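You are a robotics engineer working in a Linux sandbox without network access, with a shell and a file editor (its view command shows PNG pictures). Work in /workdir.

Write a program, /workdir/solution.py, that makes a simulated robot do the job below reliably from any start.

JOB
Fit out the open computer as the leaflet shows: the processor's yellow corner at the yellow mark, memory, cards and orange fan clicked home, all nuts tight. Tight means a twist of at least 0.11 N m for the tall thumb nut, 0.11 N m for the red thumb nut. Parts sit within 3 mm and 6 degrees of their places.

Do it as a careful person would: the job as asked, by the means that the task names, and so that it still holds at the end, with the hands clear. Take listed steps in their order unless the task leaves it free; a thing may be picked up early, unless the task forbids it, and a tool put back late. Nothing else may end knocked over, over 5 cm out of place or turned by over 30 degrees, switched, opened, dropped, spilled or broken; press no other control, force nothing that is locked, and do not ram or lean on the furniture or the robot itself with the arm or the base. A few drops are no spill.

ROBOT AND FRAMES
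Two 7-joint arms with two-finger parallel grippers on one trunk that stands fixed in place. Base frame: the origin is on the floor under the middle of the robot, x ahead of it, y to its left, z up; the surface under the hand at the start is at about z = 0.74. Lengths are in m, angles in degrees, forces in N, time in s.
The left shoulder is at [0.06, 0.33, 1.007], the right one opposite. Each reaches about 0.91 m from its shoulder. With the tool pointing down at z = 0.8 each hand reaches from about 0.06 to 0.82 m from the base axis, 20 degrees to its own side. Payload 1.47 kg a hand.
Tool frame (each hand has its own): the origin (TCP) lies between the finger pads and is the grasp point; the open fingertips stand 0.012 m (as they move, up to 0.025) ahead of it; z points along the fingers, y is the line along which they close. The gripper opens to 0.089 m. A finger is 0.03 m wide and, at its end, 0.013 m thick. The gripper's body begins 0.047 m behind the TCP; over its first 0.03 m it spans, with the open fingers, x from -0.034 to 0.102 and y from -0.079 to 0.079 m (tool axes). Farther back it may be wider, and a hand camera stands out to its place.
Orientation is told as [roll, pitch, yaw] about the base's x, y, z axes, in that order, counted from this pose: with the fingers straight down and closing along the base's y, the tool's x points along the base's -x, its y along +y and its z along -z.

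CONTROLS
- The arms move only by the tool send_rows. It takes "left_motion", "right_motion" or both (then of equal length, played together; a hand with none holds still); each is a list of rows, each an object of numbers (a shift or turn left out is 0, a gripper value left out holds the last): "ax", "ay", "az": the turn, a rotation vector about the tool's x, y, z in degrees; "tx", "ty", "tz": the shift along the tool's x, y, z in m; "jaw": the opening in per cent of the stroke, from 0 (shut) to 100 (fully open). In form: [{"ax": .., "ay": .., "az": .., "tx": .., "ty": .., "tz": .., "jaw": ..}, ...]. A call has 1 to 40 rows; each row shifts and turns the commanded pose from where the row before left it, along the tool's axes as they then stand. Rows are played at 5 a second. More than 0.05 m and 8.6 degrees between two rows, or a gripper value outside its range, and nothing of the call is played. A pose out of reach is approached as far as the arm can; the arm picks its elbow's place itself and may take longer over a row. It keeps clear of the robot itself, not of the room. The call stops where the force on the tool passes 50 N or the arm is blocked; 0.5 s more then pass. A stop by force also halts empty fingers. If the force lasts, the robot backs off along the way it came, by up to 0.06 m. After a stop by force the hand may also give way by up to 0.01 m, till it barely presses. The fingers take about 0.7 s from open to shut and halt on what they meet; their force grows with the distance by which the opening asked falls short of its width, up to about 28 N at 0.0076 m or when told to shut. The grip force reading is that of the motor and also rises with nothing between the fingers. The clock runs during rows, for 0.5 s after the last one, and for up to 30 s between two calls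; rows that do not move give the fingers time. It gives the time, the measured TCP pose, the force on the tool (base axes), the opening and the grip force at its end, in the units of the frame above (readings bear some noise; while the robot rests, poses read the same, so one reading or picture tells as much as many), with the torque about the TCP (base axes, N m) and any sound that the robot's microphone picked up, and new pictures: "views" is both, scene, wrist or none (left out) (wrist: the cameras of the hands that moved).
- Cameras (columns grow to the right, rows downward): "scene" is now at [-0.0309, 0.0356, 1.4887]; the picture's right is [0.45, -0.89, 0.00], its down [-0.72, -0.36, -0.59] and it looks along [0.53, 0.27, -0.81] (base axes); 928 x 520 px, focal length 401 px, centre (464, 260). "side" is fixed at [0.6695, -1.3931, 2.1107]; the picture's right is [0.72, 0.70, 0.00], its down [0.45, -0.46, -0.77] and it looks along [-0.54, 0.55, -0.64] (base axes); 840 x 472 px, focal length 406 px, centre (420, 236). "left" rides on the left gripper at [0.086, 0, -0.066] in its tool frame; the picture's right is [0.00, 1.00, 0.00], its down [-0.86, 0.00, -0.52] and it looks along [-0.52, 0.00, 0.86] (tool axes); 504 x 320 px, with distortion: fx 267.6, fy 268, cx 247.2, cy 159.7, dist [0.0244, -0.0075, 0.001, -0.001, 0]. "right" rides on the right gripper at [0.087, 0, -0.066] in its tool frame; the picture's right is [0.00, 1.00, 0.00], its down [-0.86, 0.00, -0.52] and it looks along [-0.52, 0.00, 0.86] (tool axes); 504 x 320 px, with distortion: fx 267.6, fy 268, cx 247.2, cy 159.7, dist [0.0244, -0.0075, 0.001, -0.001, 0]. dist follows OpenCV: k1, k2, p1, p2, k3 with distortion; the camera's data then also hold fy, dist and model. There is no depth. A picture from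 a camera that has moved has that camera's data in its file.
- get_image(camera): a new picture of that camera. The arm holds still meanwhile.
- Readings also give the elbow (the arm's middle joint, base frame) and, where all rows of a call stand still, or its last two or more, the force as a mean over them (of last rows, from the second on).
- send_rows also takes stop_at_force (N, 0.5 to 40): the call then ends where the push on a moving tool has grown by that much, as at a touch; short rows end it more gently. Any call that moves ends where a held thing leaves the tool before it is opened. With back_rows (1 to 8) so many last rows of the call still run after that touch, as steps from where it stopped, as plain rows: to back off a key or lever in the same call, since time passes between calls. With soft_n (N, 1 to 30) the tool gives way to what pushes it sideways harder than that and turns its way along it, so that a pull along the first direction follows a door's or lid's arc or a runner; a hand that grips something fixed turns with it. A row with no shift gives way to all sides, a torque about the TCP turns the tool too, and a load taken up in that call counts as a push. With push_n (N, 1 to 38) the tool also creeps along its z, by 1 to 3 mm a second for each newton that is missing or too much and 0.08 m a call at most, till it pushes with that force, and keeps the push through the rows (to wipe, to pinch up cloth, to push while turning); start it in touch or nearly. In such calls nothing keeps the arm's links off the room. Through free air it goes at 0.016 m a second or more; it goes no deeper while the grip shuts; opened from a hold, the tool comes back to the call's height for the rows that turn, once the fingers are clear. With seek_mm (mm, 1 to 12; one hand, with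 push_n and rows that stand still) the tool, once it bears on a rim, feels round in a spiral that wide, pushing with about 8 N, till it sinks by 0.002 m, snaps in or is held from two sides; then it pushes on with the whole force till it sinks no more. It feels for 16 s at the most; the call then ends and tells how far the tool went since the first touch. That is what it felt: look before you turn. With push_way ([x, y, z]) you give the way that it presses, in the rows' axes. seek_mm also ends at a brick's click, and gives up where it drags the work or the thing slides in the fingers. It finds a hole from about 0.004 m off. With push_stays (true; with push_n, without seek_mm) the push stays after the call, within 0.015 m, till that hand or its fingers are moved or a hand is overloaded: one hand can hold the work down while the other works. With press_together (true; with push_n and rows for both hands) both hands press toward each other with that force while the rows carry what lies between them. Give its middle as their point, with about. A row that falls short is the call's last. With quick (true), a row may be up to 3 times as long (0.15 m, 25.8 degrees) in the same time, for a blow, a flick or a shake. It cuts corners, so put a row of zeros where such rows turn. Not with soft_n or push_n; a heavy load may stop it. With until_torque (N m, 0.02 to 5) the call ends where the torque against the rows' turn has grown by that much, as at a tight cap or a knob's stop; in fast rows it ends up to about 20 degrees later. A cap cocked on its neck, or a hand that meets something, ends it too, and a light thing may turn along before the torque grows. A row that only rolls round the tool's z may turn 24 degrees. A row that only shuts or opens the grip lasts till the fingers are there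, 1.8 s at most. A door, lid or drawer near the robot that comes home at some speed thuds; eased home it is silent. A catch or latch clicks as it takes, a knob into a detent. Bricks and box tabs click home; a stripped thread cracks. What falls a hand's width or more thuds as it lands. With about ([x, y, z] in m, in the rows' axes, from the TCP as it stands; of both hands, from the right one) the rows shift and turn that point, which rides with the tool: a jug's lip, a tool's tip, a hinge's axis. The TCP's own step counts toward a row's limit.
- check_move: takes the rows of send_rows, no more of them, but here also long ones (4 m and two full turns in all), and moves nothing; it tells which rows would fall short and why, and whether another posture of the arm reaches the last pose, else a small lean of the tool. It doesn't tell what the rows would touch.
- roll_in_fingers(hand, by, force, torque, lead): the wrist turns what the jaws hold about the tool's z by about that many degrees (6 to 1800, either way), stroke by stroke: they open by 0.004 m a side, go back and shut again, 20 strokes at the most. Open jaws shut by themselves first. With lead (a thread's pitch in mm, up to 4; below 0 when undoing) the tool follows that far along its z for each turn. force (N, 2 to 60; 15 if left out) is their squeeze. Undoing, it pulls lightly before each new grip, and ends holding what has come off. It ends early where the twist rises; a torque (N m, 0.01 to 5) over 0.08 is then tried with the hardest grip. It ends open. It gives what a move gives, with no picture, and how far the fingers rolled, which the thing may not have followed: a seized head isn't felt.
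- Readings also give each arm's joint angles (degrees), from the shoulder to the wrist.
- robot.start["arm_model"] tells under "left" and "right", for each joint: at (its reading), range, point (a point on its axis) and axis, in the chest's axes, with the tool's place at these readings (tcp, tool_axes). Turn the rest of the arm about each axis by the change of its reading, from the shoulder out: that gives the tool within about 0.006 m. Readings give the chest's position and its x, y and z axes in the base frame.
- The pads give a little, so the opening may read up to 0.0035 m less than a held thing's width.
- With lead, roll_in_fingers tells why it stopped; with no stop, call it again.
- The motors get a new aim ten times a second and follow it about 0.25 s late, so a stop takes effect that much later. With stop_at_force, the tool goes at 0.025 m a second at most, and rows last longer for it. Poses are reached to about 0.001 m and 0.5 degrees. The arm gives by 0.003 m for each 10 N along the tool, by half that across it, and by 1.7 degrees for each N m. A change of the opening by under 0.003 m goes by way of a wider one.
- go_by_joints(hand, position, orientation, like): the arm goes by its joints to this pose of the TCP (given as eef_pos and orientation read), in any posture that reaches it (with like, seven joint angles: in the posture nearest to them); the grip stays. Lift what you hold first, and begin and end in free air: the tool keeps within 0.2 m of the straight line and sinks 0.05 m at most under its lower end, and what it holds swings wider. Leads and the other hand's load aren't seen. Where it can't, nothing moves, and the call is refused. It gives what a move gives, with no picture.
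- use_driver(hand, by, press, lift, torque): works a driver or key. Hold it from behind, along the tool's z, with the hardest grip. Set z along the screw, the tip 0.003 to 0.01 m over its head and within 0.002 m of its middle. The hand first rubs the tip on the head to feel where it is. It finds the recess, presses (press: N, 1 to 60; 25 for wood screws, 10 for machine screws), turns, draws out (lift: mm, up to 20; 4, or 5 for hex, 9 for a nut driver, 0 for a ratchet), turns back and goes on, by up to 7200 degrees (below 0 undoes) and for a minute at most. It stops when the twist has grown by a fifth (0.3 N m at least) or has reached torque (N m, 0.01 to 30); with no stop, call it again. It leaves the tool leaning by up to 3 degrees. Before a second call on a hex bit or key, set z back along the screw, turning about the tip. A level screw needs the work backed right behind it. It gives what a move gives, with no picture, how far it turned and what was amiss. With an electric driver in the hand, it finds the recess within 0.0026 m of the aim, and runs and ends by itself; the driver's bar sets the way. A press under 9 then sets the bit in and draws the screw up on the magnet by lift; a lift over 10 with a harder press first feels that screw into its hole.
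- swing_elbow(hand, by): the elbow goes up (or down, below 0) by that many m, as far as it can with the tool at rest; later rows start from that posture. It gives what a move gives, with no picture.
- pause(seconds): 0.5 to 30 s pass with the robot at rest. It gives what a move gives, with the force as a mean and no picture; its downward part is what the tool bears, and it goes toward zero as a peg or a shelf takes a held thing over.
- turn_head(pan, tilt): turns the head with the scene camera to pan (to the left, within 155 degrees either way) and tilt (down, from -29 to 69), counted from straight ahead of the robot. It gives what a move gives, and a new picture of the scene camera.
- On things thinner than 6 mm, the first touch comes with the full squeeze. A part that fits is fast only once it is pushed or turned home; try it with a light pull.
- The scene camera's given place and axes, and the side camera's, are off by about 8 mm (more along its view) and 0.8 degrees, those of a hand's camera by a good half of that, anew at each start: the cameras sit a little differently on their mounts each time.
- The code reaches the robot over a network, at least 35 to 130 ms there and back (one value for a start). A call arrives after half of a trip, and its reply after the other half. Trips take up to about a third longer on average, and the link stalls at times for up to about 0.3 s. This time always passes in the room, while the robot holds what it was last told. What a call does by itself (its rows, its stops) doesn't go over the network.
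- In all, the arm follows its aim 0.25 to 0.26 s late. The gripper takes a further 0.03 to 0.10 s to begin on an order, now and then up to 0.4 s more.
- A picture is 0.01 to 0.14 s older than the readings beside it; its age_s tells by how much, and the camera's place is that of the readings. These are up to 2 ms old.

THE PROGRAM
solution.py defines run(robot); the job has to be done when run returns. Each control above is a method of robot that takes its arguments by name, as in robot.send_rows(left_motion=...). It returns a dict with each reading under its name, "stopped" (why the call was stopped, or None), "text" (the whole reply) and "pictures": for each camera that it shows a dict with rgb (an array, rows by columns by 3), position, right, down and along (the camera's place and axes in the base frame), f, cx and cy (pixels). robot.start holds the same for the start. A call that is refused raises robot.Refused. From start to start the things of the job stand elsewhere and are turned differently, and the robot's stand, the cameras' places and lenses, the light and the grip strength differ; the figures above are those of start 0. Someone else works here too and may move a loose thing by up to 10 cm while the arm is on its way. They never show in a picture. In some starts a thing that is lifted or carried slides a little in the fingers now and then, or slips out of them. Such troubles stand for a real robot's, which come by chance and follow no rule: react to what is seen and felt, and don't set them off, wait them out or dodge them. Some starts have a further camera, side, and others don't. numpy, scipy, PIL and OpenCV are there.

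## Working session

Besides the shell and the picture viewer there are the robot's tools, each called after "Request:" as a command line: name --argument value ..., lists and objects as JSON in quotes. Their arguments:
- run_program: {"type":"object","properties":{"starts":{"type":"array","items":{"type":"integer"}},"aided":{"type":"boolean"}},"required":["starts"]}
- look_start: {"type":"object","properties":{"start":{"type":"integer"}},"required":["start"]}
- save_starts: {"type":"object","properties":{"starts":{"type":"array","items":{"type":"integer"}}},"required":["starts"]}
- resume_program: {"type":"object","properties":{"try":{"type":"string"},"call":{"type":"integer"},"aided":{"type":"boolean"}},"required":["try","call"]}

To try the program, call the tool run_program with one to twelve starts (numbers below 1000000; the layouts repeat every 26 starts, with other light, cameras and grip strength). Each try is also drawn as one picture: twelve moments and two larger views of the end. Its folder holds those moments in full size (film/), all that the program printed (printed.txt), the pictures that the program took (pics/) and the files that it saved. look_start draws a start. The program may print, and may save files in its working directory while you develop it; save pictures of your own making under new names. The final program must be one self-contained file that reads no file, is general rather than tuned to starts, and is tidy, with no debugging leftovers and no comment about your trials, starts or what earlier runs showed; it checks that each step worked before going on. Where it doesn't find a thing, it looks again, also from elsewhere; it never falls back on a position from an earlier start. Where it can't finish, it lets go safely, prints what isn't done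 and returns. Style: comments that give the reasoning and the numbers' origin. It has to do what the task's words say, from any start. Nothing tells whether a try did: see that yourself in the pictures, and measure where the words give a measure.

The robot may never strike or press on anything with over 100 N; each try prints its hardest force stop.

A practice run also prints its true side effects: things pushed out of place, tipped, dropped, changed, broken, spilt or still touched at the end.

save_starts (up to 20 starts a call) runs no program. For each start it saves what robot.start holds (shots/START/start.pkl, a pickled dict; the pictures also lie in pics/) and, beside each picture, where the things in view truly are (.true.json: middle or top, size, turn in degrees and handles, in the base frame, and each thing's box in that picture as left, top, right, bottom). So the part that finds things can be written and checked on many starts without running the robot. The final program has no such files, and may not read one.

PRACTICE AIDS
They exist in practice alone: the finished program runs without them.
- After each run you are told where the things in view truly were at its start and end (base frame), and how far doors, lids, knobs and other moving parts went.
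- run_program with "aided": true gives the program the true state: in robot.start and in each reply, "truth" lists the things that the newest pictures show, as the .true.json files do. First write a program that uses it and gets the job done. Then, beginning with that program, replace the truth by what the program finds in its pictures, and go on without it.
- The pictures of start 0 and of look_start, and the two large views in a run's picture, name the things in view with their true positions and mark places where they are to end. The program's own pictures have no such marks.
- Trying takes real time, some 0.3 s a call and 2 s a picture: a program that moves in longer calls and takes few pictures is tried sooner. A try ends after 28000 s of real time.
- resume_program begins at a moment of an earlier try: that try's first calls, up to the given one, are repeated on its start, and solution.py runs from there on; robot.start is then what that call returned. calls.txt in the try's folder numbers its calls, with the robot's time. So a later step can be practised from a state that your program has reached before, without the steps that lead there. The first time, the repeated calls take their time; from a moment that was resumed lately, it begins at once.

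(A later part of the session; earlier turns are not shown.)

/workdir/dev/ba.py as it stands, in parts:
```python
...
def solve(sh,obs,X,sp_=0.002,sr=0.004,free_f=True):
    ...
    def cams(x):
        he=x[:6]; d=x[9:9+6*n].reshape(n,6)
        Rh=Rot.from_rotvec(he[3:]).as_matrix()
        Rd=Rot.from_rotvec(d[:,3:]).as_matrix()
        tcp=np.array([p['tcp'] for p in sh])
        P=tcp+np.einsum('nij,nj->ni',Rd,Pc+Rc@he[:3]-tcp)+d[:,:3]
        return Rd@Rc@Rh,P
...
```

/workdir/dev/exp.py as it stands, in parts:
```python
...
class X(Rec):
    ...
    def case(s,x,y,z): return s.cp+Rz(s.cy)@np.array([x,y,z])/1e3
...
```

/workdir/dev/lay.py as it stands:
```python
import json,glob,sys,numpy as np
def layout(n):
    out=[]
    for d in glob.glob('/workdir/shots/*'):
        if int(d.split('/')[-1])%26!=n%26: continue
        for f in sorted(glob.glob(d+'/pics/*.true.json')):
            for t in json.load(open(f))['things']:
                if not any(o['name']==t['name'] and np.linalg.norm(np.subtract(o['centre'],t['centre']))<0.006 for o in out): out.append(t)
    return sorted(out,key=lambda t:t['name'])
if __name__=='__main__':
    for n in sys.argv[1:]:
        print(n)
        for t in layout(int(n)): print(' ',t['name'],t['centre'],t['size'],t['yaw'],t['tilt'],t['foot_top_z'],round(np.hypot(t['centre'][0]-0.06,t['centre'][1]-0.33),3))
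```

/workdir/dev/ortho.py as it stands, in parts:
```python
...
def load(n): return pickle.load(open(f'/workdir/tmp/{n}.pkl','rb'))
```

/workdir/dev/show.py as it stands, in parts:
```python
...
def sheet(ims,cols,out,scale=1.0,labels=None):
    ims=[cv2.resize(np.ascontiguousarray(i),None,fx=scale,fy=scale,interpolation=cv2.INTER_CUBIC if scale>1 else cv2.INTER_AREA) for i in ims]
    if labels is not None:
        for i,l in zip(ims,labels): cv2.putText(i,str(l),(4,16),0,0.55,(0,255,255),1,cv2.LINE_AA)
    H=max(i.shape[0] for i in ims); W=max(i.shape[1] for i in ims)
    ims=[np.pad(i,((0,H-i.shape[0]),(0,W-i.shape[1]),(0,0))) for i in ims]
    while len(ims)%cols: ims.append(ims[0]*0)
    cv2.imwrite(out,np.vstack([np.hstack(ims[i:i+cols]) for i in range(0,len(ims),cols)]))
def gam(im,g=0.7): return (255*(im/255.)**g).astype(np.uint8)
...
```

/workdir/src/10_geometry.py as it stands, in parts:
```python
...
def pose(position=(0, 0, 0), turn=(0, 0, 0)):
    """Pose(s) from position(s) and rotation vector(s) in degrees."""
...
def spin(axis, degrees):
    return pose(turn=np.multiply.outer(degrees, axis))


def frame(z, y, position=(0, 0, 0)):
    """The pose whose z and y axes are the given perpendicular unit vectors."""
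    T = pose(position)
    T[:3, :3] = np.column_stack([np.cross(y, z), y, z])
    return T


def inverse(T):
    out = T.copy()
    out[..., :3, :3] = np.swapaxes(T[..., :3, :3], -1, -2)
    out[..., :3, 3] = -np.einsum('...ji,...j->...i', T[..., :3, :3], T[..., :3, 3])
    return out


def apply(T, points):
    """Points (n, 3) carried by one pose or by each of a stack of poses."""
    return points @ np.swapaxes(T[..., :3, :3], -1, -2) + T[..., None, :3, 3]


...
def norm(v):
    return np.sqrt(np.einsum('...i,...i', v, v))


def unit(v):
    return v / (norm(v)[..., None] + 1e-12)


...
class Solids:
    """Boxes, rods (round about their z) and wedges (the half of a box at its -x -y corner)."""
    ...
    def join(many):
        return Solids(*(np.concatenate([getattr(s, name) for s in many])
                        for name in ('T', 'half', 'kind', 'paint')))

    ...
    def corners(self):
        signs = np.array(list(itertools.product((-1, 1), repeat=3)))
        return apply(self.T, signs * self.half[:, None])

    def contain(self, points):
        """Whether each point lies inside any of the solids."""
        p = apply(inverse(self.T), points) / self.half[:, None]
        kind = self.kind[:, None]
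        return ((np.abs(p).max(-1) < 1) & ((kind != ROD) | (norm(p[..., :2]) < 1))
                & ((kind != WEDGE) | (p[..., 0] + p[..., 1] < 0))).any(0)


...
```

```bash
cd /workdir && cat dev/base0.py dev/show.py dev/exp.py; python dev/lay.py 11; python - <<'P'
import pickle
s=pickle.load(open('runs/016_start0/shots.pkl','rb'))
print(len(s)); 
for i,v in enumerate(s): print(i,v['hand'],v['tag'],v['tcp'],v['ori'])
print(s[0].keys()); print(s[0]['truth'][:3] if isinstance(s[0]['truth'],list) else s[0]['truth'])
P
```

```text
import numpy as np, time, os, sys, pickle
from scipy.spatial.transform import Rotation as Rot
R0=np.diag([-1.,1,-1])
def ori2R(o): return Rot.from_euler('xyz',o,degrees=True).as_matrix()@R0
def R2ori(R): return Rot.from_matrix(R@R0).as_euler('xyz',degrees=True)
class B:
    def __init__(s,robot):
        s.r=robot; s.last=robot.start
    def pose(s,h): return np.array(s.last[h+'_eef_pos']),ori2R(s.last[h+'_orientation'])
    def rows(s,h,p,R,step=0.04,ang=8,jaw=None):
        p0,Ra=s.pose(h)
        rv=Rot.from_matrix(Ra.T@R).as_rotvec()
        n=int(max(1,np.ceil(np.linalg.norm(p-p0)/step),np.ceil(np.degrees(np.linalg.norm(rv))/ang)))
        out=[];Rc=Ra
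        for i in range(n):
            t=Rc.T@((p-p0)/n); a=np.degrees(rv/n)
            row=dict(tx=t[0],ty=t[1],tz=t[2],ax=a[0],ay=a[1],az=a[2])
            if jaw is not None: row['jaw']=jaw
            out.append({k:float(v) for k,v in row.items()})
            Rc=Rc@Rot.from_rotvec(rv/n).as_matrix()
        return out
    def move(s,h,p,o,step=0.04,jaw=None,**kw):
        R=ori2R(o) if np.ndim(o)==1 else o
        t=time.time()
        rows=s.rows(h,np.array(p,float),R,step,jaw=jaw)
        for i in range(0,len(rows),40):
            s.last=s.r.send_rows(**{h+'_motion':rows[i:i+40]},**kw)
        print('move',h,np.round(p,4),np.round(R2ori(R),1),'->',s.last[h+'_eef_pos'],s.last[h+'_orientation'],s.last['stopped'],s.last[h+'_joint angles'],len(rows),'rows t',s.last['time_s'],'real',round(time.time()-t,2))
        return s.last
    def pic(s,c):
        t=time.time()
        r=s.r.get_image(camera=c); print('pic',round(time.time()-t,2))
        return r
import pickle,cv2,numpy as np,sys
def sheet(ims,cols,out,scale=1.0,labels=None):
    ims=[cv2.resize(np.ascontiguousarray(i),None,fx=scale,fy=scale,interpolation=cv2.INTER_CUBIC if scale>1 else cv2.INTER_AREA) for i in ims]
    if labels is not None:
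        for i,l in zip(ims,labels): cv2.putText(i,str(l),(4,16),0,0.55,(0,255,255),1,cv2.LINE_AA)
    H=max(i.shape[0] for i in ims); W=max(i.shape[1] for i in ims)
    ims=[np.pad(i,((0,H-i.shape[0]),(0,W-i.shape[1]),(0,0))) for i in ims]
    while len(ims)%cols: ims.append(ims[0]*0)
    cv2.imwrite(out,np.vstack([np.hstack(ims[i:i+cols]) for i in range(0,len(ims),cols)]))
def gam(im,g=0.7): return (255*(im/255.)**g).astype(np.uint8)
if __name__=='__main__':
    sh=pickle.load(open(sys.argv[1]+'/shots.pkl','rb'))
    idx=eval(sys.argv[2]); cols=int(sys.argv[3]); sc=float(sys.argv[4])
    sheet([gam(sh[i]['rgb'][::-1,::-1,::-1]) for i in idx],cols,'/workdir/tmp/a.png',sc,list(idx))
import sys; sys.path.insert(0,'/workdir/dev')
from rec import *
from lay import layout
START=int(os.getcwd().split('start')[-1]) if 'start' in os.getcwd() else 0
def tip(w): return 0.012+np.sqrt(.055**2-(.035465-(.089-w)/2)**2)-.042039
def Rz(a): return Rot.from_euler('z',a,degrees=True).as_matrix()
def aim(T,yaw,pitch,d):
    R=ori2R([0,pitch,yaw]); al=R@CAMR[:,2]-0.15*R@CAMR[:,1]; al/=np.linalg.norm(al)
    return np.array(T)-al*d-R@CAMP,R
UP=np.array([0,0,1.])
class X(Rec):
    def __init__(s,robot):
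        super().__init__(robot); s.L=layout(START); c=s.part('open computer case'); s.cp=np.array(c['centre'][:2]+[0.74]); s.cy=c['yaw']
    def part(s,n,i=0): return sorted([t for t in s.L if t['name']==n],key=lambda t:t['centre'][0])[i]
    def case(s,x,y,z): return s.cp+Rz(s.cy)@np.array([x,y,z])/1e3
    def incase(s,p): return np.round((np.array(p)-s.cp)@Rz(s.cy)*1e3,1)
    def raw(s,h,rows,**kw):
        t0=s.last['time_s']
        s.last=s.r.send_rows(**{h+'_motion':rows},**kw); s.after(h,'raw %s'%kw,t0)
    def after(s,h,what,t0):
        s.cmd[h]=(B.pose(s,h)[0],s.cmd[h][1] if 'soft' not in what and 'roll' not in what else B.pose(s,h)[1]); s.tell(h,what,t0)
    def tell(s,h,what,t0):
        l=s.last; extra=[x for x in l['text'].split('\n') if not any(x.startswith(k) for k in('left_','right_','time_s','chest','head pan','left joints','right joints'))]
        log(' ',what,'case',s.incase(l[h+'_eef_pos']),l[h+'_orientation'],'F',l[h+'_force'],l.get(h+'_mean force'),'T',l[h+'_ft_torque'],'w',l[h+'_width'],l[h+'_finger_force'],'dt',round(l['time_s']-t0,1),' | '.join(extra)[:500])
    def jaw(s,h,w):
        t0=s.last['time_s']; s.last=s.r.send_rows(**{h+'_motion':[{'jaw':float(np.clip(w/0.089*100,0,100))}]}); s.tell(h,'jaw %g'%w,t0)
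    def go(s,h,p,R,**kw):
        t0=s.last['time_s']; s.move(h,p,R,**kw)
        if s.last['stopped']: s.after(h,'stopped',t0)
    def up(s,h,z): p,R=s.cmd[h]; s.go(h,[p[0],p[1],z],R)
    def pick(s,h,xy,ztip,R,w,wo,touch=False):
        if np.ndim(R)==1: R=ori2R(R)
        p=np.array([xy[0],xy[1],ztip])-R[:,2]*tip(w)
        s.goj(h,[p[0],p[1],0.93],R) or (s.goj(h,[p[0]-0.04,p[1]+0.02,0.93],R),s.go(h,[p[0],p[1],0.88],R)); s.jaw(h,wo)
        s.go(h,p+UP*0.03,R); s.snap(h,'pre')
        s.go(h,p+UP*(-0.004 if touch else 0),R,step=0.005,stop_at_force=3)
        s.jaw(h,0); s.snap(h,'closed'); s.go(h,s.cmd[h][0]+UP*0.03,R,step=0.01); s.up(h,0.96); s.tell(h,'lifted',0); s.snap(h,'held')
    def truth(s,cam,names):
        r=s.r.get_image(camera=cam)
        for t in r.get('truth') or []:
            if any(n in t['name'] for n in names): log('   truth',t['name'],t['centre'],s.incase(t['centre']),t['yaw'],round((t['yaw']-s.cy+180)%360-180),t['tilt'])
    def present(s,tag,below,long):
        P=np.array([0.42,0.25,1.0]); T=P-UP*below
        s.goj('left',P,[0,0,90]); s.goj('right',*aim(T,90,-55,0.21 if long else 0.17))
        for yaw in (90,135,180,225,270):
            s.goj('left',P,[0,0,yaw]); s.snap('right',tag)
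        if long:
            s.goj('left',P,[0,0,90 if long==1 else 180]); s.move('right',*aim(T,90,-55,0.15)); s.snap('right',tag); s.move('right',*aim(T,90,-55,0.21))
        s.move('right',*aim(T,90,-55,0.21 if long else 0.19))
        for yaw in (90,180):
            R=Rot.from_euler('x',-50,degrees=True).as_matrix()@ori2R([0,0,yaw])
            if s.goj('left',T-R[:,2]*below,R): s.snap('right',tag)
        s.goj('left',P,[0,0,90]); s.goj('right',[0.35,-0.15,1.08],[0,0,90]); s.snap('left','held2'); s.save()
    def put(s,h,x,y,zfoot,below,yaw,pitch=0,off=(0,0),zs=0.98):
        """hold a part whose foot is `below` under the TCP (vertical) over case point; stop 4 mm above zfoot"""
        R=ori2R([0,pitch,s.cy+yaw]); p=s.case(x,y,zfoot)+UP*below+np.array([*off,0])
        s.up(h,zs); s.goj(h,[p[0],p[1],zs],R); s.go(h,p+UP*0.025,R); s.snap(h,'over'); s.go(h,p+UP*0.004,R,step=0.007,stop_at_force=5); s.tell(h,'above',0)
    def away(s,h,wo,names):
        s.jaw(h,wo); s.go(h,s.cmd[h][0]+UP*0.03,s.cmd[h][1],step=0.01); s.snap(h,'after'); s.truth(h,names); s.up(h,0.96); s.save()
11
  case fan [0.366, 0.117, 0.77] [0.025, 0.06, 0.06] -87.0 0 [0.74, 0.8] 0.373
  case fan [0.391, 0.035, 0.77] [0.025, 0.06, 0.06] -71.0 0 [0.74, 0.8] 0.443
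  clamp bar [0.43, 0.773, 0.745] [0.12, 0.018, 0.01] 107.0 0 [0.74, 0.75] 0.577
  disk drive [0.569, 0.607, 0.787] [0.1, 0.01, 0.07] -91.0 0 [0.752, 0.822] 0.579
  disk drive [0.611, 0.607, 0.787] [0.1, 0.01, 0.07] -91.0 0 [0.752, 0.822] 0.617
  disk drive [0.653, 0.606, 0.787] [0.1, 0.01, 0.07] -91.0 0 [0.752, 0.822] 0.654
  graphics card [0.52, 0.616, 0.784] [0.146, 0.017, 0.064] -91.0 0 [0.752, 0.816] 0.542
  heat sink [0.531, 0.113, 0.757] [0.12, 0.054, 0.035] 2.0 0 [0.74, 0.775] 0.519
  memory stick [0.401, 0.61, 0.768] [0.006, 0.133, 0.033] -1.0 0 [0.752, 0.785] 0.441
  memory stick [0.443, 0.609, 0.768] [0.006, 0.133, 0.033] -1.0 0 [0.752, 0.785] 0.474
  open computer case [0.474, 0.33, 0.787] [0.331, 0.27, 0.094] -92.0 0 [0.74, 0.834] 0.414
  orange fan [0.571, 0.008, 0.749] [0.06, 0.06, 0.019] -92.0 0 [0.74, 0.759] 0.604
  power supply [0.49, -0.018, 0.781] [0.15, 0.04, 0.082] 89.0 0 [0.74, 0.821] 0.553
  processor [0.735, -0.045, 0.742] [0.038, 0.038, 0.005] -155.0 0 [0.74, 0.744] 0.772
  tall thumb nut [0.772, 0.115, 0.763] [0.018, 0.018, 0.047] 23.0 0 [0.74, 0.787] 0.744
  tall thumb nut [0.728, 0.178, 0.763] [0.018, 0.018, 0.047] -135.0 0 [0.74, 0.787] 0.685
22
0 left high [0.4549, 0.2749, 1.0982] [0.0, 0.1, 40.1]
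1 left high [0.4804, 0.3, 1.1083] [-0.1, 20.0, 180.0]
2 left high [0.4851, 0.3548, 1.0995] [-0.3, 0.0, -39.9]
3 left case [0.4396, 0.3557, 0.9148] [-0.3, 0.0, -39.9]
4 left case [0.4453, 0.33, 0.91] [0.1, 10.0, -90.4]
5 left case [0.4137, 0.3202, 0.9589] [-0.2, 20.2, -135.0]
6 left case [0.4118, 0.352, 0.9015] [0.1, 15.0, -180.0]
7 left case [0.4664, 0.3304, 0.9622] [-0.1, 0.3, 135.0]
8 left case [0.4467, 0.3721, 0.909] [-0.1, 10.1, 90.1]
9 left case [0.4385, 0.3454, 0.9155] [0.0, 0.0, 39.9]
10 left left [0.4499, 0.6623, 0.9839] [0.0, 10.0, 89.9]
11 left left [0.3817, 0.6419, 0.979] [-0.1, 20.1, 150.2]
12 left left [0.5354, 0.62, 0.9738] [0.0, 24.9, -179.9]
13 left left [0.5008, 0.5946, 0.9801] [-0.3, 15.1, -89.9]
14 left right [0.4994, 0.015, 0.9826] [0.1, 4.9, -90.1]
15 left right [0.3578, -0.0114, 0.9737] [0.0, 25.0, -169.6]
16 left right [0.5823, 0.0281, 0.967] [0.0, 29.7, 160.0]
17 left right [0.6025, 0.0876, 0.9375] [0.1, 44.7, 149.9]
18 left right [0.5506, 0.0436, 0.9818] [-0.2, 9.9, 90.0]
19 right rcase [0.3407, 0.2577, 0.9393] [0.0, 35.0, -140.1]
20 right rright [0.5839, -0.0566, 1.065] [-0.1, 39.8, -150.1]
21 right rright [0.5, 0.0051, 0.9829] [0.1, 10.1, 90.1]
dict_keys(['position', 'right', 'down', 'along', 'f', 'cx', 'cy', 'fy', 'dist', 'model', 'age_s', 'rgb', 'hand', 'tcp', 'ori', 'truth', 'tag', 'q', 'width', 'cmd', 'cmds', 'last'])
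[{'name': 'open computer case', 'centre': [0.466, 0.351, 0.787], 'size': [0.331, 0.27, 0.094], 'yaw': -88.0, 'tilt': 0, 'foot_top_z': [0.74, 0.834]}, {'name': 'processor', 'centre': [0.58, -0.043, 0.754], 'size': [0.038, 0.038, 0.005], 'yaw': 142.0, 'tilt': 39, 'foot_top_z': [0.74, 0.767]}, {'name': 'heat sink', 'centre': [0.534, 0.127, 0.757], 'size': [0.12, 0.054, 0.035], 'yaw': -2.0, 'tilt': 0, 'foot_top_z': [0.74, 0.775]}]
```

```bash
cd /workdir && python dev/show.py runs/016_start0 "[0,4,10,12,14,16]" 2 1.5
```

```text
(no output)
```

View /workdir/tmp/a.png

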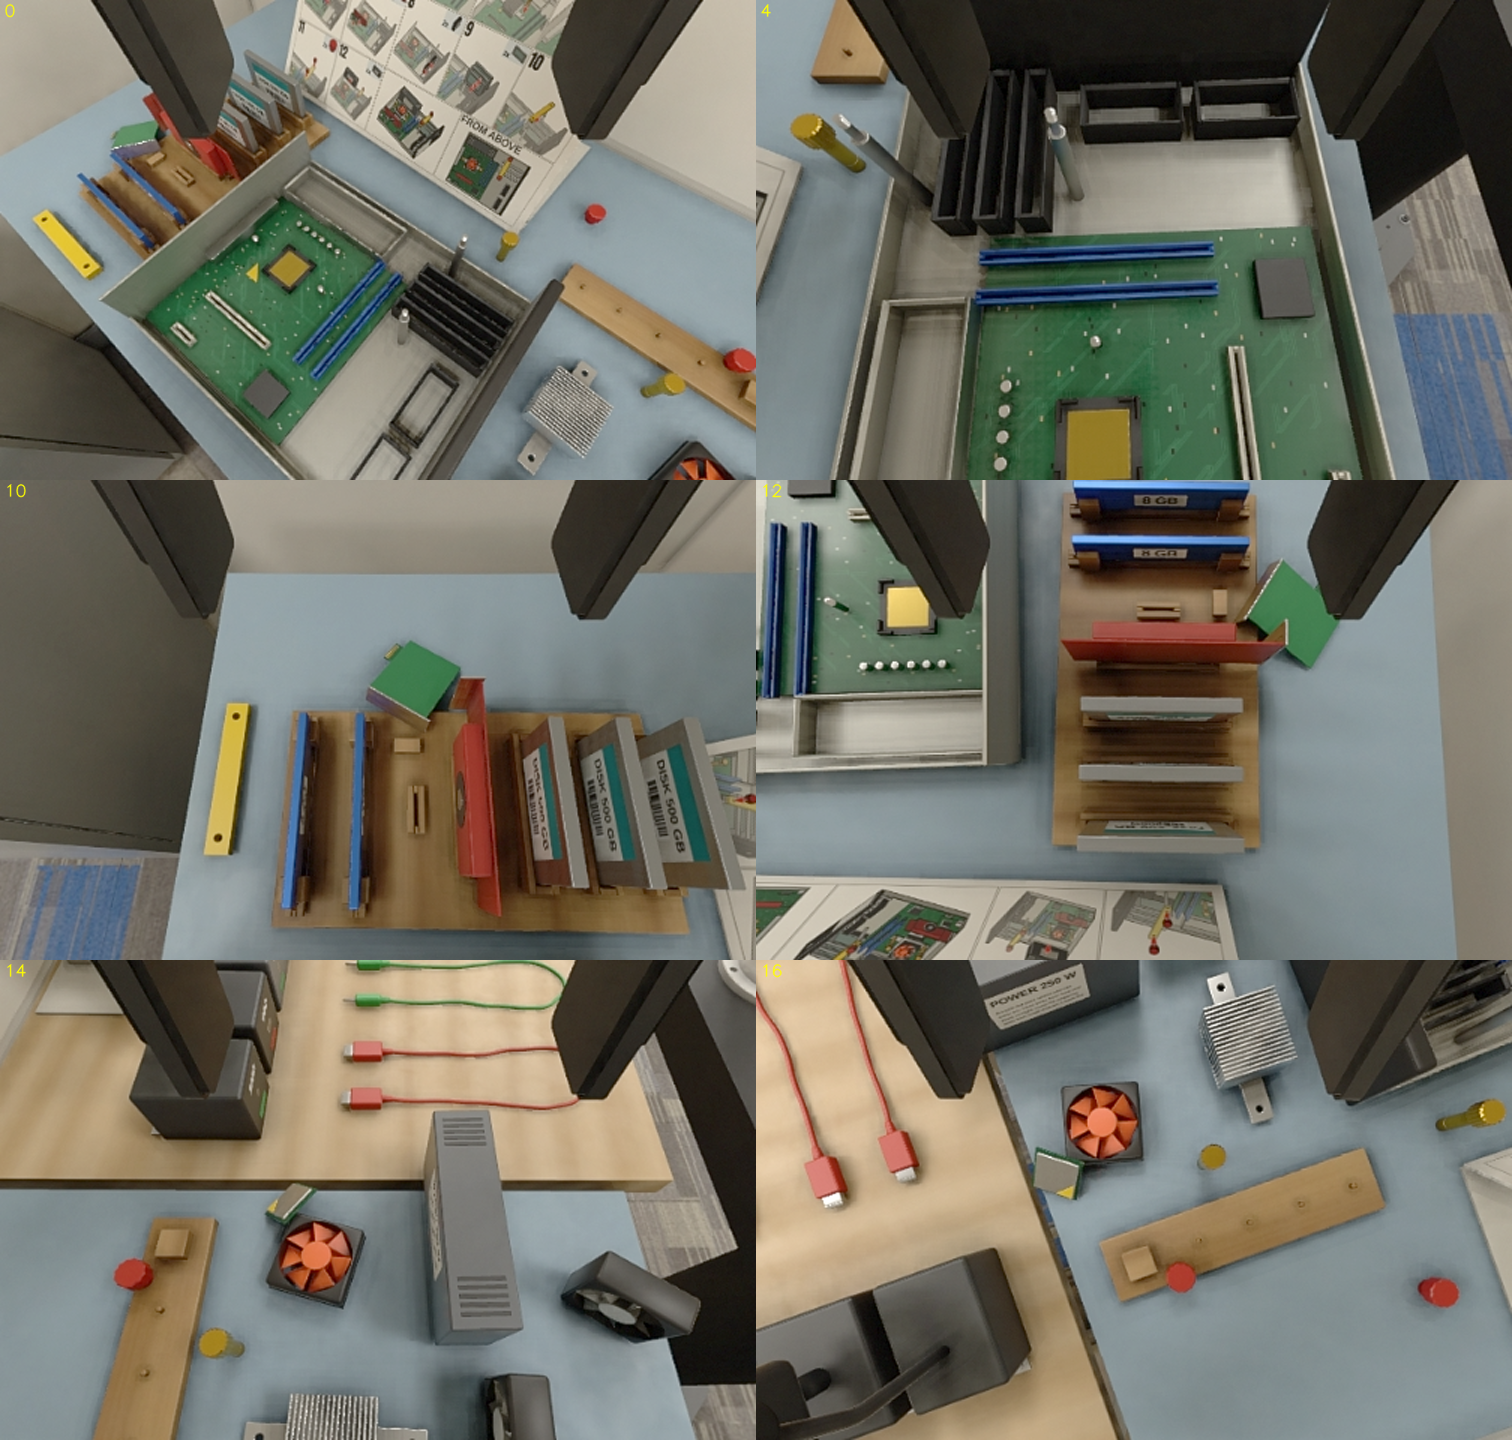

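```bash
cd /workdir && python dev/show.py runs/015_start139 "[48,49,50,51,52,53,54,55,56]" 3 1.1; cp tmp/a.png tmp/b.png; python - <<'P'
import pickle,sys,cv2
sys.path.insert(0,'dev')
from show import *
ims=[]
for st,i in ((17,10),(17,12),(1,11),(18,13),(10,13),(21,10)):
    s=pickle.load(open(f'runs/016_start{st}/shots.pkl','rb'))
    l=[v for v in s if v['tag']=='left']
    ims.append(gam(l[min(i-10,len(l)-1)]['rgb'][::-1,::-1,::-1][60:,60:440]))
sheet(ims,3,'tmp/a.png',1.5)
P
```

```text
(no output)
```

View /workdir/tmp/a.png

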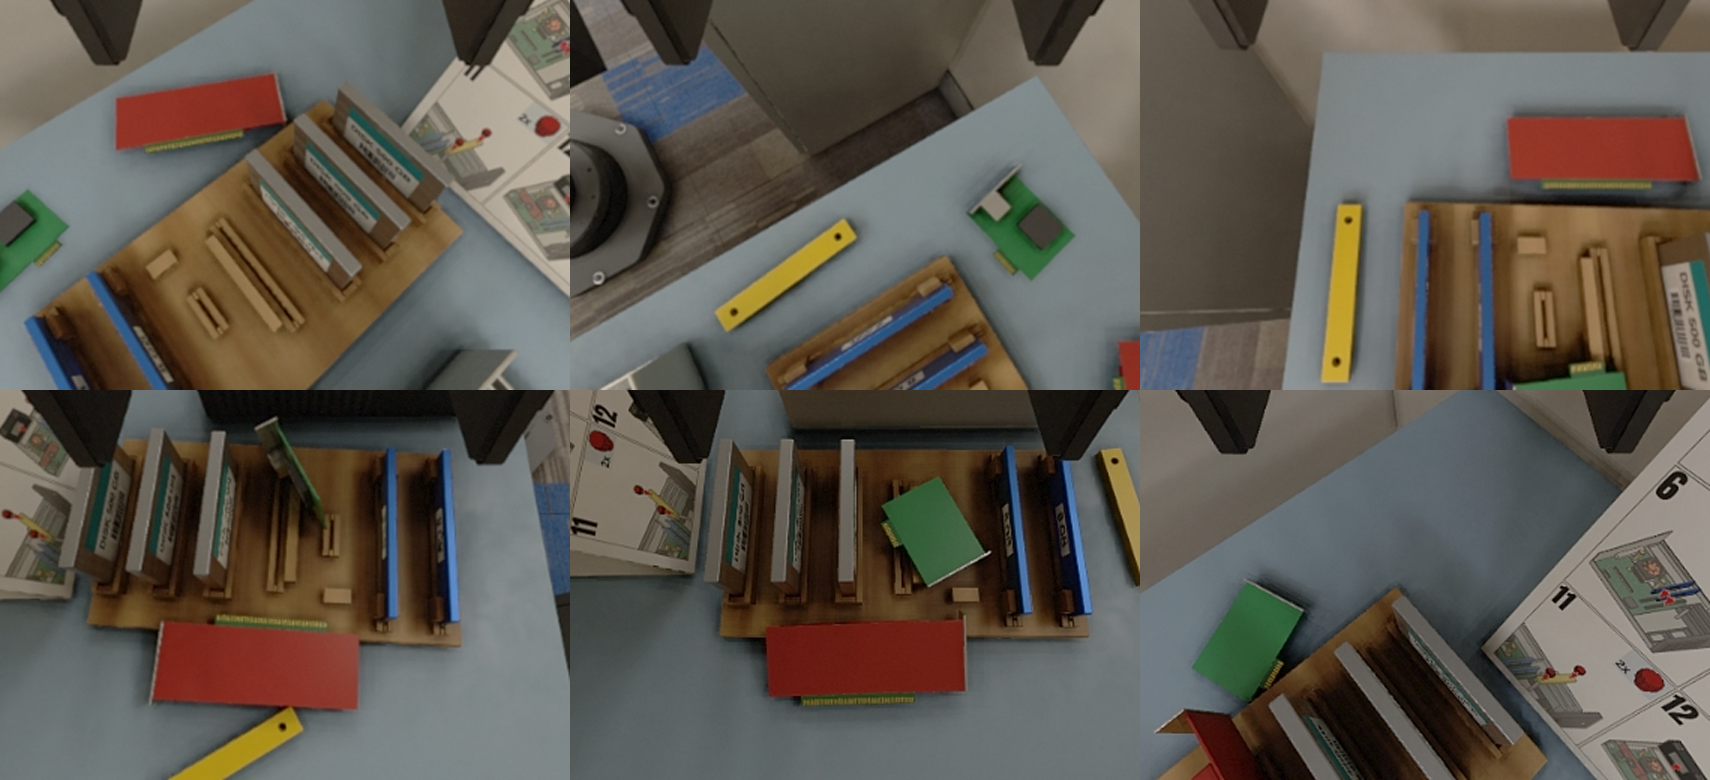

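View /workdir/tmp/b.png

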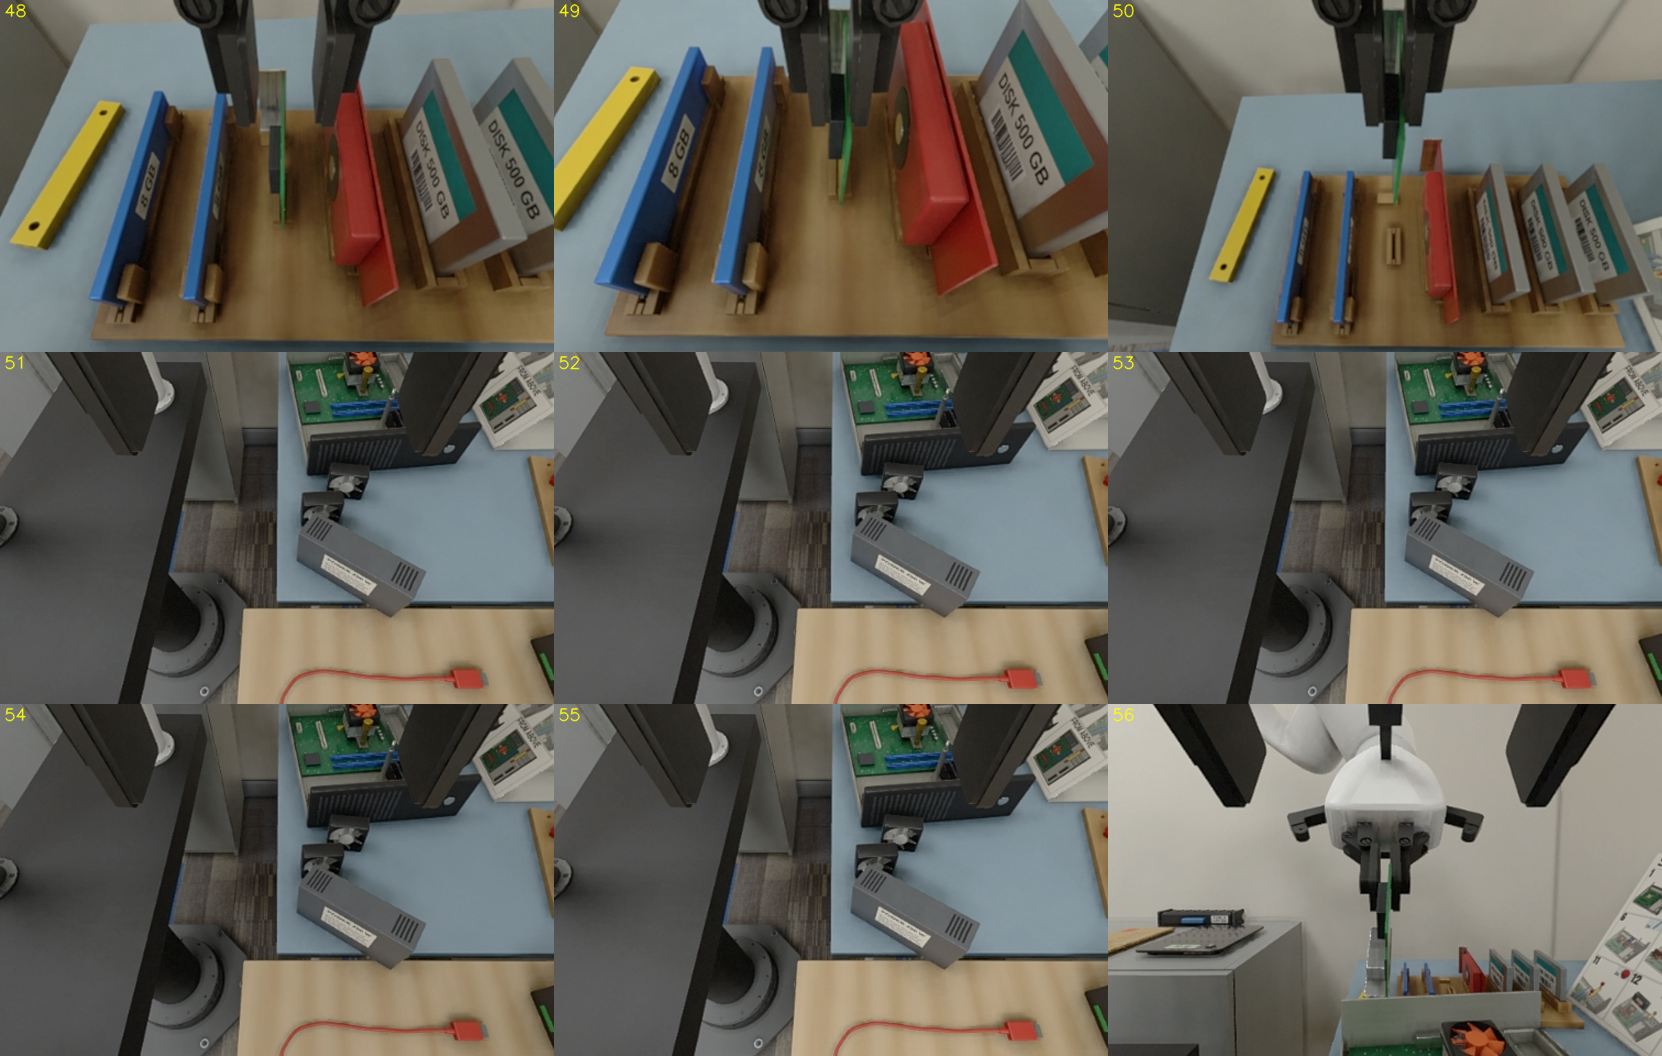

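```bash
cd /workdir && cat > src/20_models.py <<'E'
# -------------------------------------------------------------------- models
# All sizes were measured in the hand cameras' pictures.  A part's frame has its origin in
# the middle of the part and, when the part is home, the axes of the case.

PAINTS = 14
ANY, CLOTH, GREEN, BLUE, RED, YELLOW, ORANGE, WOOD, BLACK, DARK, METAL, WHITE, TEAL, GOLD = range(PAINTS)


def box(paint, x, y, z, kind=BOX):
    """Each extent is (from, to), or one number for that much to either side of 0."""
    ends = np.array([sorted(e) if np.ndim(e) else (-e, e) for e in (x, y, z)], float)
    return Solids(pose(ends.mean(1))[None], np.diff(ends).T / 2, np.array([kind]), np.array([paint]))


def rod(paint, radius, x, y, z):
    """The one coordinate that is given as (from, to) names the axis."""
    axis = [np.ndim(e) for e in (x, y, z)].index(1)
    solid = box(paint, radius, radius, np.ptp((x, y, z)[axis]) / 2, ROD)
    return solid.at(pose([np.mean(e) for e in (x, y, z)], (90 * Y, 90 * X, 0 * Z)[axis]))


def tray(paint, x, y, z, wall):
    """Four walls, given by their outer faces."""
    return Solids.join([box(paint, (x[0], x[0] + wall), y, z), box(paint, (x[1] - wall, x[1]), y, z),
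                        box(paint, x, (y[0], y[0] + wall), z), box(paint, x, (y[1] - wall, y[1]), z)])


def edges_of(half, kind):
    """Points and directions along the edges of one solid, about 4 mm apart."""
    if kind == ROD:
        turn = np.linspace(0, 2 * np.pi, int(8 + half[0]), endpoint=False)
        c, s = np.cos(turn), np.sin(turn)
        return [np.column_stack([c * half[0], s * half[0], 0 * c + z, -s, c, 0 * c])
                for z in (-half[2], half[2])]
    ring = [(-1, -1), (1, -1), (1, 1), (-1, 1)] if kind == BOX else [(-1, -1), (1, -1), (-1, 1)]
    lines = [((*a, z), (*b, z)) for a, b in zip(ring, ring[1:] + ring[:1]) for z in (-1, 1)]
    out = []
    for a, b in half * np.array(lines + [((*a, -1), (*a, 1)) for a in ring]):
        count = int(min(norm(b - a) / 4 + 0.3, 20))
        share = (np.arange(count)[:, None] + 1) / (count + 1)
        out.append(np.hstack([a + share * (b - a), np.tile(unit(b - a), (count, 1))]))
    return out


def skin_of(solids, count):
    """Points spread evenly over the outside: places, normals, paints and the area of each."""
    faces = 4 * solids.half.prod(1, keepdims=True) / solids.half
    pick = np.searchsorted(np.cumsum(faces) / faces.sum(), RANDOM.random(20 * count))
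    which, axis = np.divmod(pick, 3)
    normal = np.eye(3)[axis] * RANDOM.choice((-1, 1), (len(pick), 1))
    p = np.where(normal != 0, normal, RANDOM.uniform(-1, 1, normal.shape))
    curved = (solids.kind[which] == ROD) & (axis < 2)
    p[curved, :2] = normal[curved, :2] = unit(p[curved, :2])
    R = solids.T[which, :3, :3]
    normal = np.einsum('nij,nj->ni', R, normal)
    p = np.einsum('nij,nj->ni', R, p * solids.half[which]) + solids.T[which, :3, 3]
    keep = np.flatnonzero(solids.contain(p - 0.02 * normal) & ~solids.contain(p + 0.02 * normal))
    area = 2 * faces.sum() * len(keep) / len(p)
    # Farthest-point thinning spreads them much more evenly than chance would.
    spots, chosen = np.hstack([p, 5 * normal])[keep], [0]
    gap = norm(spots - spots[0])
    while len(chosen) < min(count, len(keep)):
        chosen.append(gap.argmax())
        gap = np.minimum(gap, norm(spots - spots[chosen[-1]]))
    keep = keep[chosen]
    return p[keep], normal[keep], solids.paint[which[keep]], area / len(keep)


class Model:
    """The solids of a thing, with sample points on their edges and on their outside."""

    def __init__(self, name, solids, points=160):
        self.name, self.solids = name, Solids.join(solids)
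        edges = [np.vstack(edges_of(h, k)) for h, k in zip(self.solids.half, self.solids.kind)]
        self.edge_point = np.vstack([apply(T, e[:, :3]) for T, e in zip(self.solids.T, edges)])
        self.edge_way = np.vstack([e[:, 3:] @ T[:3, :3].T for T, e in zip(self.solids.T, edges)])
        self.skin, self.normal, self.paint, self.area = skin_of(self.solids, points)
        self.corners = self.solids.corners().reshape(-1, 3)
        self.radius = norm(self.corners).max()


SOCKET = (-80.8, 7.6)
CASE = Model('case', [
    box(METAL, (-165.5, 152), 135, (0, 7)),
    box(GREEN, (-161, 37), (-127, 76), (7, 12)),
    *(box(METAL, (-165.5, 152), (133 * s, 135 * s), (7, 26)) for s in (-1, 1)),
    box(METAL, (-165.5, -163.5), 135, (7, 94)),
    box(BLACK, (152, 165.5), 135, (0, 94)),
    Solids.join([
        box(BLACK, 22, 22, (12, 14)), box(GOLD, 16.4, 16.4, (14, 14.3)),
        *(box(BLACK, (11, 23), (20, 23), (12, 19.5)).at(spin(Z, a)) for a in (0, 90, 180, 270)),
        *(box(BLACK, (20, 23), (11, 23), (12, 19.5)).at(spin(Z, a)) for a in (0, 90, 180, 270)),
        *(rod(METAL, 2.5, x, 0, (12, 35)) for x in (-50, 50))]).at(pose((*SOCKET, 0))),
    box(YELLOW, (-115, -98), (-27, -10), (12, 12.2), WEDGE),
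    *(rod(METAL, 3.5, -112 + 12.3 * k, 56, (12, 22)) for k in range(6)),
    *(box(BLUE, (x - 5, x + 5), (-62, 78), (12, 18)) for x in (-1.6, 22.4)),
    box(WHITE, (-127, -35), (-73, -64.2), (12, 18)),
    box(WHITE, (-128, -98), (-117.1, -108.3), (12, 18)),
    box(DARK, (-20, 14), (-118, -86), (12, 16)),
    box(METAL, (-163.5, -155), (-45, 62), (12, 30)),
    *(tray(BLACK, (40, 148), (y - 9, y + 9), (7, 32), 3) for y in (45.6, 69.6, 93.6)),
    *(tray(BLACK, (104.5, 137.5), (y - 34, y + 34), (7, 28), 3) for y in (-16.7, -93.2)),
    *(rod(METAL, 4.5, 66.4, y, (7, 77)) for y in (19.6, 119.6)),
    *(rod(METAL, 2.5, 66.4, y, (77, 94)) for y in (19.6, 119.6)),
    tray(METAL, (-160, -1.5), (78, 126), (7, 24), 3)], points=700)

PROCESSOR = Model('processor', [
    box(GREEN, 19, 19, (-2.25, -0.75)), box(METAL, 16.5, 16.5, (-0.75, 2.25)),
    box(YELLOW, (-16, -5), (-16, -5), (2, 2.3), WEDGE)])
SINK = Model('heat sink', [
    box(ORANGE, 18, 18, (-17.5, -12.5)), box(METAL, 60, 9, (-12.5, -10.5)), box(METAL, 27, 27, (-12.5, 17.5)),
    *(rod(BLACK, 3, x, 0, (-12.55, -10.45)) for x in (-50, 50))])
TALL_NUT = Model('tall thumb nut', [rod(GOLD, 9, 0, 0, (13.5, 23.5)), rod(GOLD, 5, 0, 0, (-23.5, 13.5))])
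RED_NUT = Model('red thumb nut', [rod(RED, 11, 0, 0, (0, 10)), rod(RED, 7, 0, 0, (-10, 0))])
TOP_FAN = Model('orange fan', [box(BLACK, 30, 30, 9.5), rod(ORANGE, 25, 0, 0, (0, 9.55))])
MEMORY = Model('memory stick', [
    box(BLUE, 3.1, 66.5, (-9.1, 16.5)), box(GREEN, 0.8, 66.5, (-16.5, -9.1)),
    box(WHITE, 3.15, 20.5, (-3, 9.5))])
GRAPHICS = Model('graphics card', [
    box(RED, (-72, 73), (4.8, 6.4), (-24.6, 27.7)), box(GOLD, (-33.9, 49.1), (4.8, 6.4), (-32, -24.6)),
    box(METAL, (-73, -72), 8.5, (-24.6, 32)), box(RED, (-42.3, 51.7), (-8.3, 4.8), (-20, 24)),
    rod(BLACK, 18.5, 4.7, (-8.4, 0), 2)])
NETWORK = Model('network card', [
    box(GREEN, (-35.5, 36.5), (4.8, 6.4), (-24.6, 27.7)), box(GOLD, (0, 22), (4.8, 6.4), (-32, -24.6)),
    box(METAL, (-36.5, -35.5), 8.5, (-24.6, 32)), box(DARK, (-3, 23), (-1.7, 4.8), (-5, 21)),
    box(METAL, (-35.5, -17), (-7, 4.8), (-15, 0))])
CASE_FAN = Model('case fan', [box(BLACK, 12.5, 30, 30), rod(DARK, 25, (-12.55, 12.55), 0, 0)])
DISK = Model('disk drive', [
    box(METAL, 50, 4.8, 35), box(WHITE, 38, 4.85, (-20, 12)), box(TEAL, 38, 4.85, (12, 24))])
BAR = Model('clamp bar', [box(YELLOW, 9, 60, 5), *(rod(BLACK, 3.1, 0, y, (-5.05, 5.05)) for y in (-50, 50))])
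SUPPLY = Model('power supply', [box(DARK, 75, 20.2, 41), box(WHITE, 45, 20.25, (-10, 22))])

RACK = Model('rack', [
    box(WOOD, 143, 77, (0, 12)),
    *(box(WOOD, (x - 5, x + 5), 70, (12, 18)) for x in (-126, -84)),
    box(WOOD, (-47, -37), (-20, 10), (12, 18)), box(WOOD, (-5, 5), 46, (12, 18)),
    *(box(WOOD, (x - 9, x + 9), 54, (12, 25)) for x in (42, 84, 126))], points=300)
PEG_BOARD = Model('peg board', [box(WOOD, 110, 25, (0, 10)), box(WOOD, (76, 96), 10, (10, 18))])
LEAFLET = Model('leaflet', [box(ANY, (0, 4), 210, (0, 297)).at(spin(Y, 15))])
BENCH = Model('table', [box(CLOTH, 290, 457, (-25, 0))])
E
cat > src/30_views.py <<'E'
# --------------------------------------------------------------------- seeing

class Thing:
    """A model and where it is: in the base frame or, while a hand holds it, in that tool's."""

    def __init__(self, model, T=None):
        self.model, self.T, self.hand = model, T, None

    def place(self, tools):
        return self.T if self.hand is None else tools[self.hand] @ self.T


class View:
    """One picture of a hand camera, freed of distortion, with both tools as they then stood."""

    def __init__(self, picture, hand, tools, grippers, mount):
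        self.hand, self.tools, self.grippers, self.mount = hand, tools, grippers, mount
        self.focal = np.array([picture['f'], picture['fy']])
        self.centre = np.array([picture['cx'], picture['cy']])
        K = np.diag([*self.focal, 1.0])
        K[:2, 2] = self.centre
        self.size = np.array(picture['rgb'].shape[1::-1])
        maps = cv2.initUndistortRectifyMap(K, np.array(picture['dist']), None, K, tuple(self.size), cv2.CV_32FC1)
        self.rgb = cv2.remap(np.ascontiguousarray(picture['rgb']), *maps, cv2.INTER_CUBIC,
                             borderMode=cv2.BORDER_REPLICATE)
        self.gain = np.ones(3)

    @property
    def camera(self):
        return self.tools[self.hand] @ self.mount

    def project(self, points):
        """Pixels of points given in the camera's frame."""
        return points[..., :2] / np.maximum(points[..., 2:], 1) * self.focal + self.centre

    def inside(self, pixels, border=0):
        return ((pixels >= border) & (pixels <= self.size - 1 - border)).all(-1)

    def scene(self, things):
        """The solids of the things and grippers in the camera's frame, and whose each one is."""
        many = [t.model.solids.at(t.place(self.tools)) for t in things] + [self.grippers]
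        return Solids.join(many).at(inverse(self.camera)), np.repeat(range(len(many)), list(map(len, many)))

    def cast(self, pixels, solids):
        return cast((pixels - self.centre) / self.focal, solids)
E
sed -n 1,200p dev/ba.py | head -40
```

```text
import pickle,cv2,numpy as np,sys
from scipy.spatial.transform import Rotation as Rot
from scipy.optimize import least_squares
from scipy.sparse import lil_matrix
import scipy.sparse as sp, scipy.sparse.linalg as spl
sys.path.insert(0,'/workdir/dev')
from kin0 import *
def camK(p): return np.array([[p['f'],0,p['cx']],[0,p['fy'],p['cy']],[0,0,1]])
def camR(p):
    M=np.array([p['right'],p['down'],p['along']]).T
    U,S,V=np.linalg.svd(M); return U@V
def tracks(sh):
    sift=cv2.SIFT_create(contrastThreshold=0.012,nfeatures=1200,enable_precise_upscale=True)
    F=[]
    for p in sh:
        g=cv2.cvtColor((255*(p['rgb']/255.)**0.7).astype(np.uint8),cv2.COLOR_RGB2GRAY)
        m=np.full(g.shape,255,np.uint8); m[222:,:150]=0; m[222:,340:]=0
        k,d=sift.detectAndCompute(g,m)
        uv=np.array([x.pt for x in k]); sz=np.array([x.size for x in k]); ok=sz<9
        uv=uv[ok]; d=d[ok]; d=np.sqrt(d/d.sum(1,keepdims=True))
        n=cv2.undistortPoints(uv[:,None],camK(p),np.array(p['dist']))[:,0]
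        ray=np.c_[n,np.ones(len(n))]@camR(p).T; ray/=np.linalg.norm(ray,axis=1)[:,None]
        F.append((uv,d,n,ray))
    par={}
    def find(a):
        while par.setdefault(a,a)!=a: a=par[a]
        return a
    for i in range(len(sh)):
        for j in range(i):
            S=F[i][1]@F[j][1].T
            a=S.argmax(1); b=S.argmax(0); ii=np.nonzero(b[a]==np.arange(len(a)))[0]; jj=a[ii]
            top=np.sort(S[ii],1)[:,-2:]; ok=np.sqrt(np.maximum(0,2-2*top[:,1]))<0.8*np.sqrt(2-2*top[:,0])
            ii,jj=ii[ok],jj[ok]
            r1,r2=F[i][3][ii],F[j][3][jj]; bl=sh[j]['position']-sh[i]['position']
            n=np.cross(r1,r2); nn=np.linalg.norm(n,axis=1)+1e-9
            t1=(np.cross(bl,r2)*n).sum(1)/nn**2; X=sh[i]['position']+r1*t1[:,None]
            ok=(np.abs(n@bl)/nn<0.012)&(X[:,2]>0.72)&(X[:,2]<0.86)
            if ok.sum()<8: continue
            for u,v in zip(ii[ok],jj[ok]): par[find((i,u))]=find((j,v))
    T={}
```

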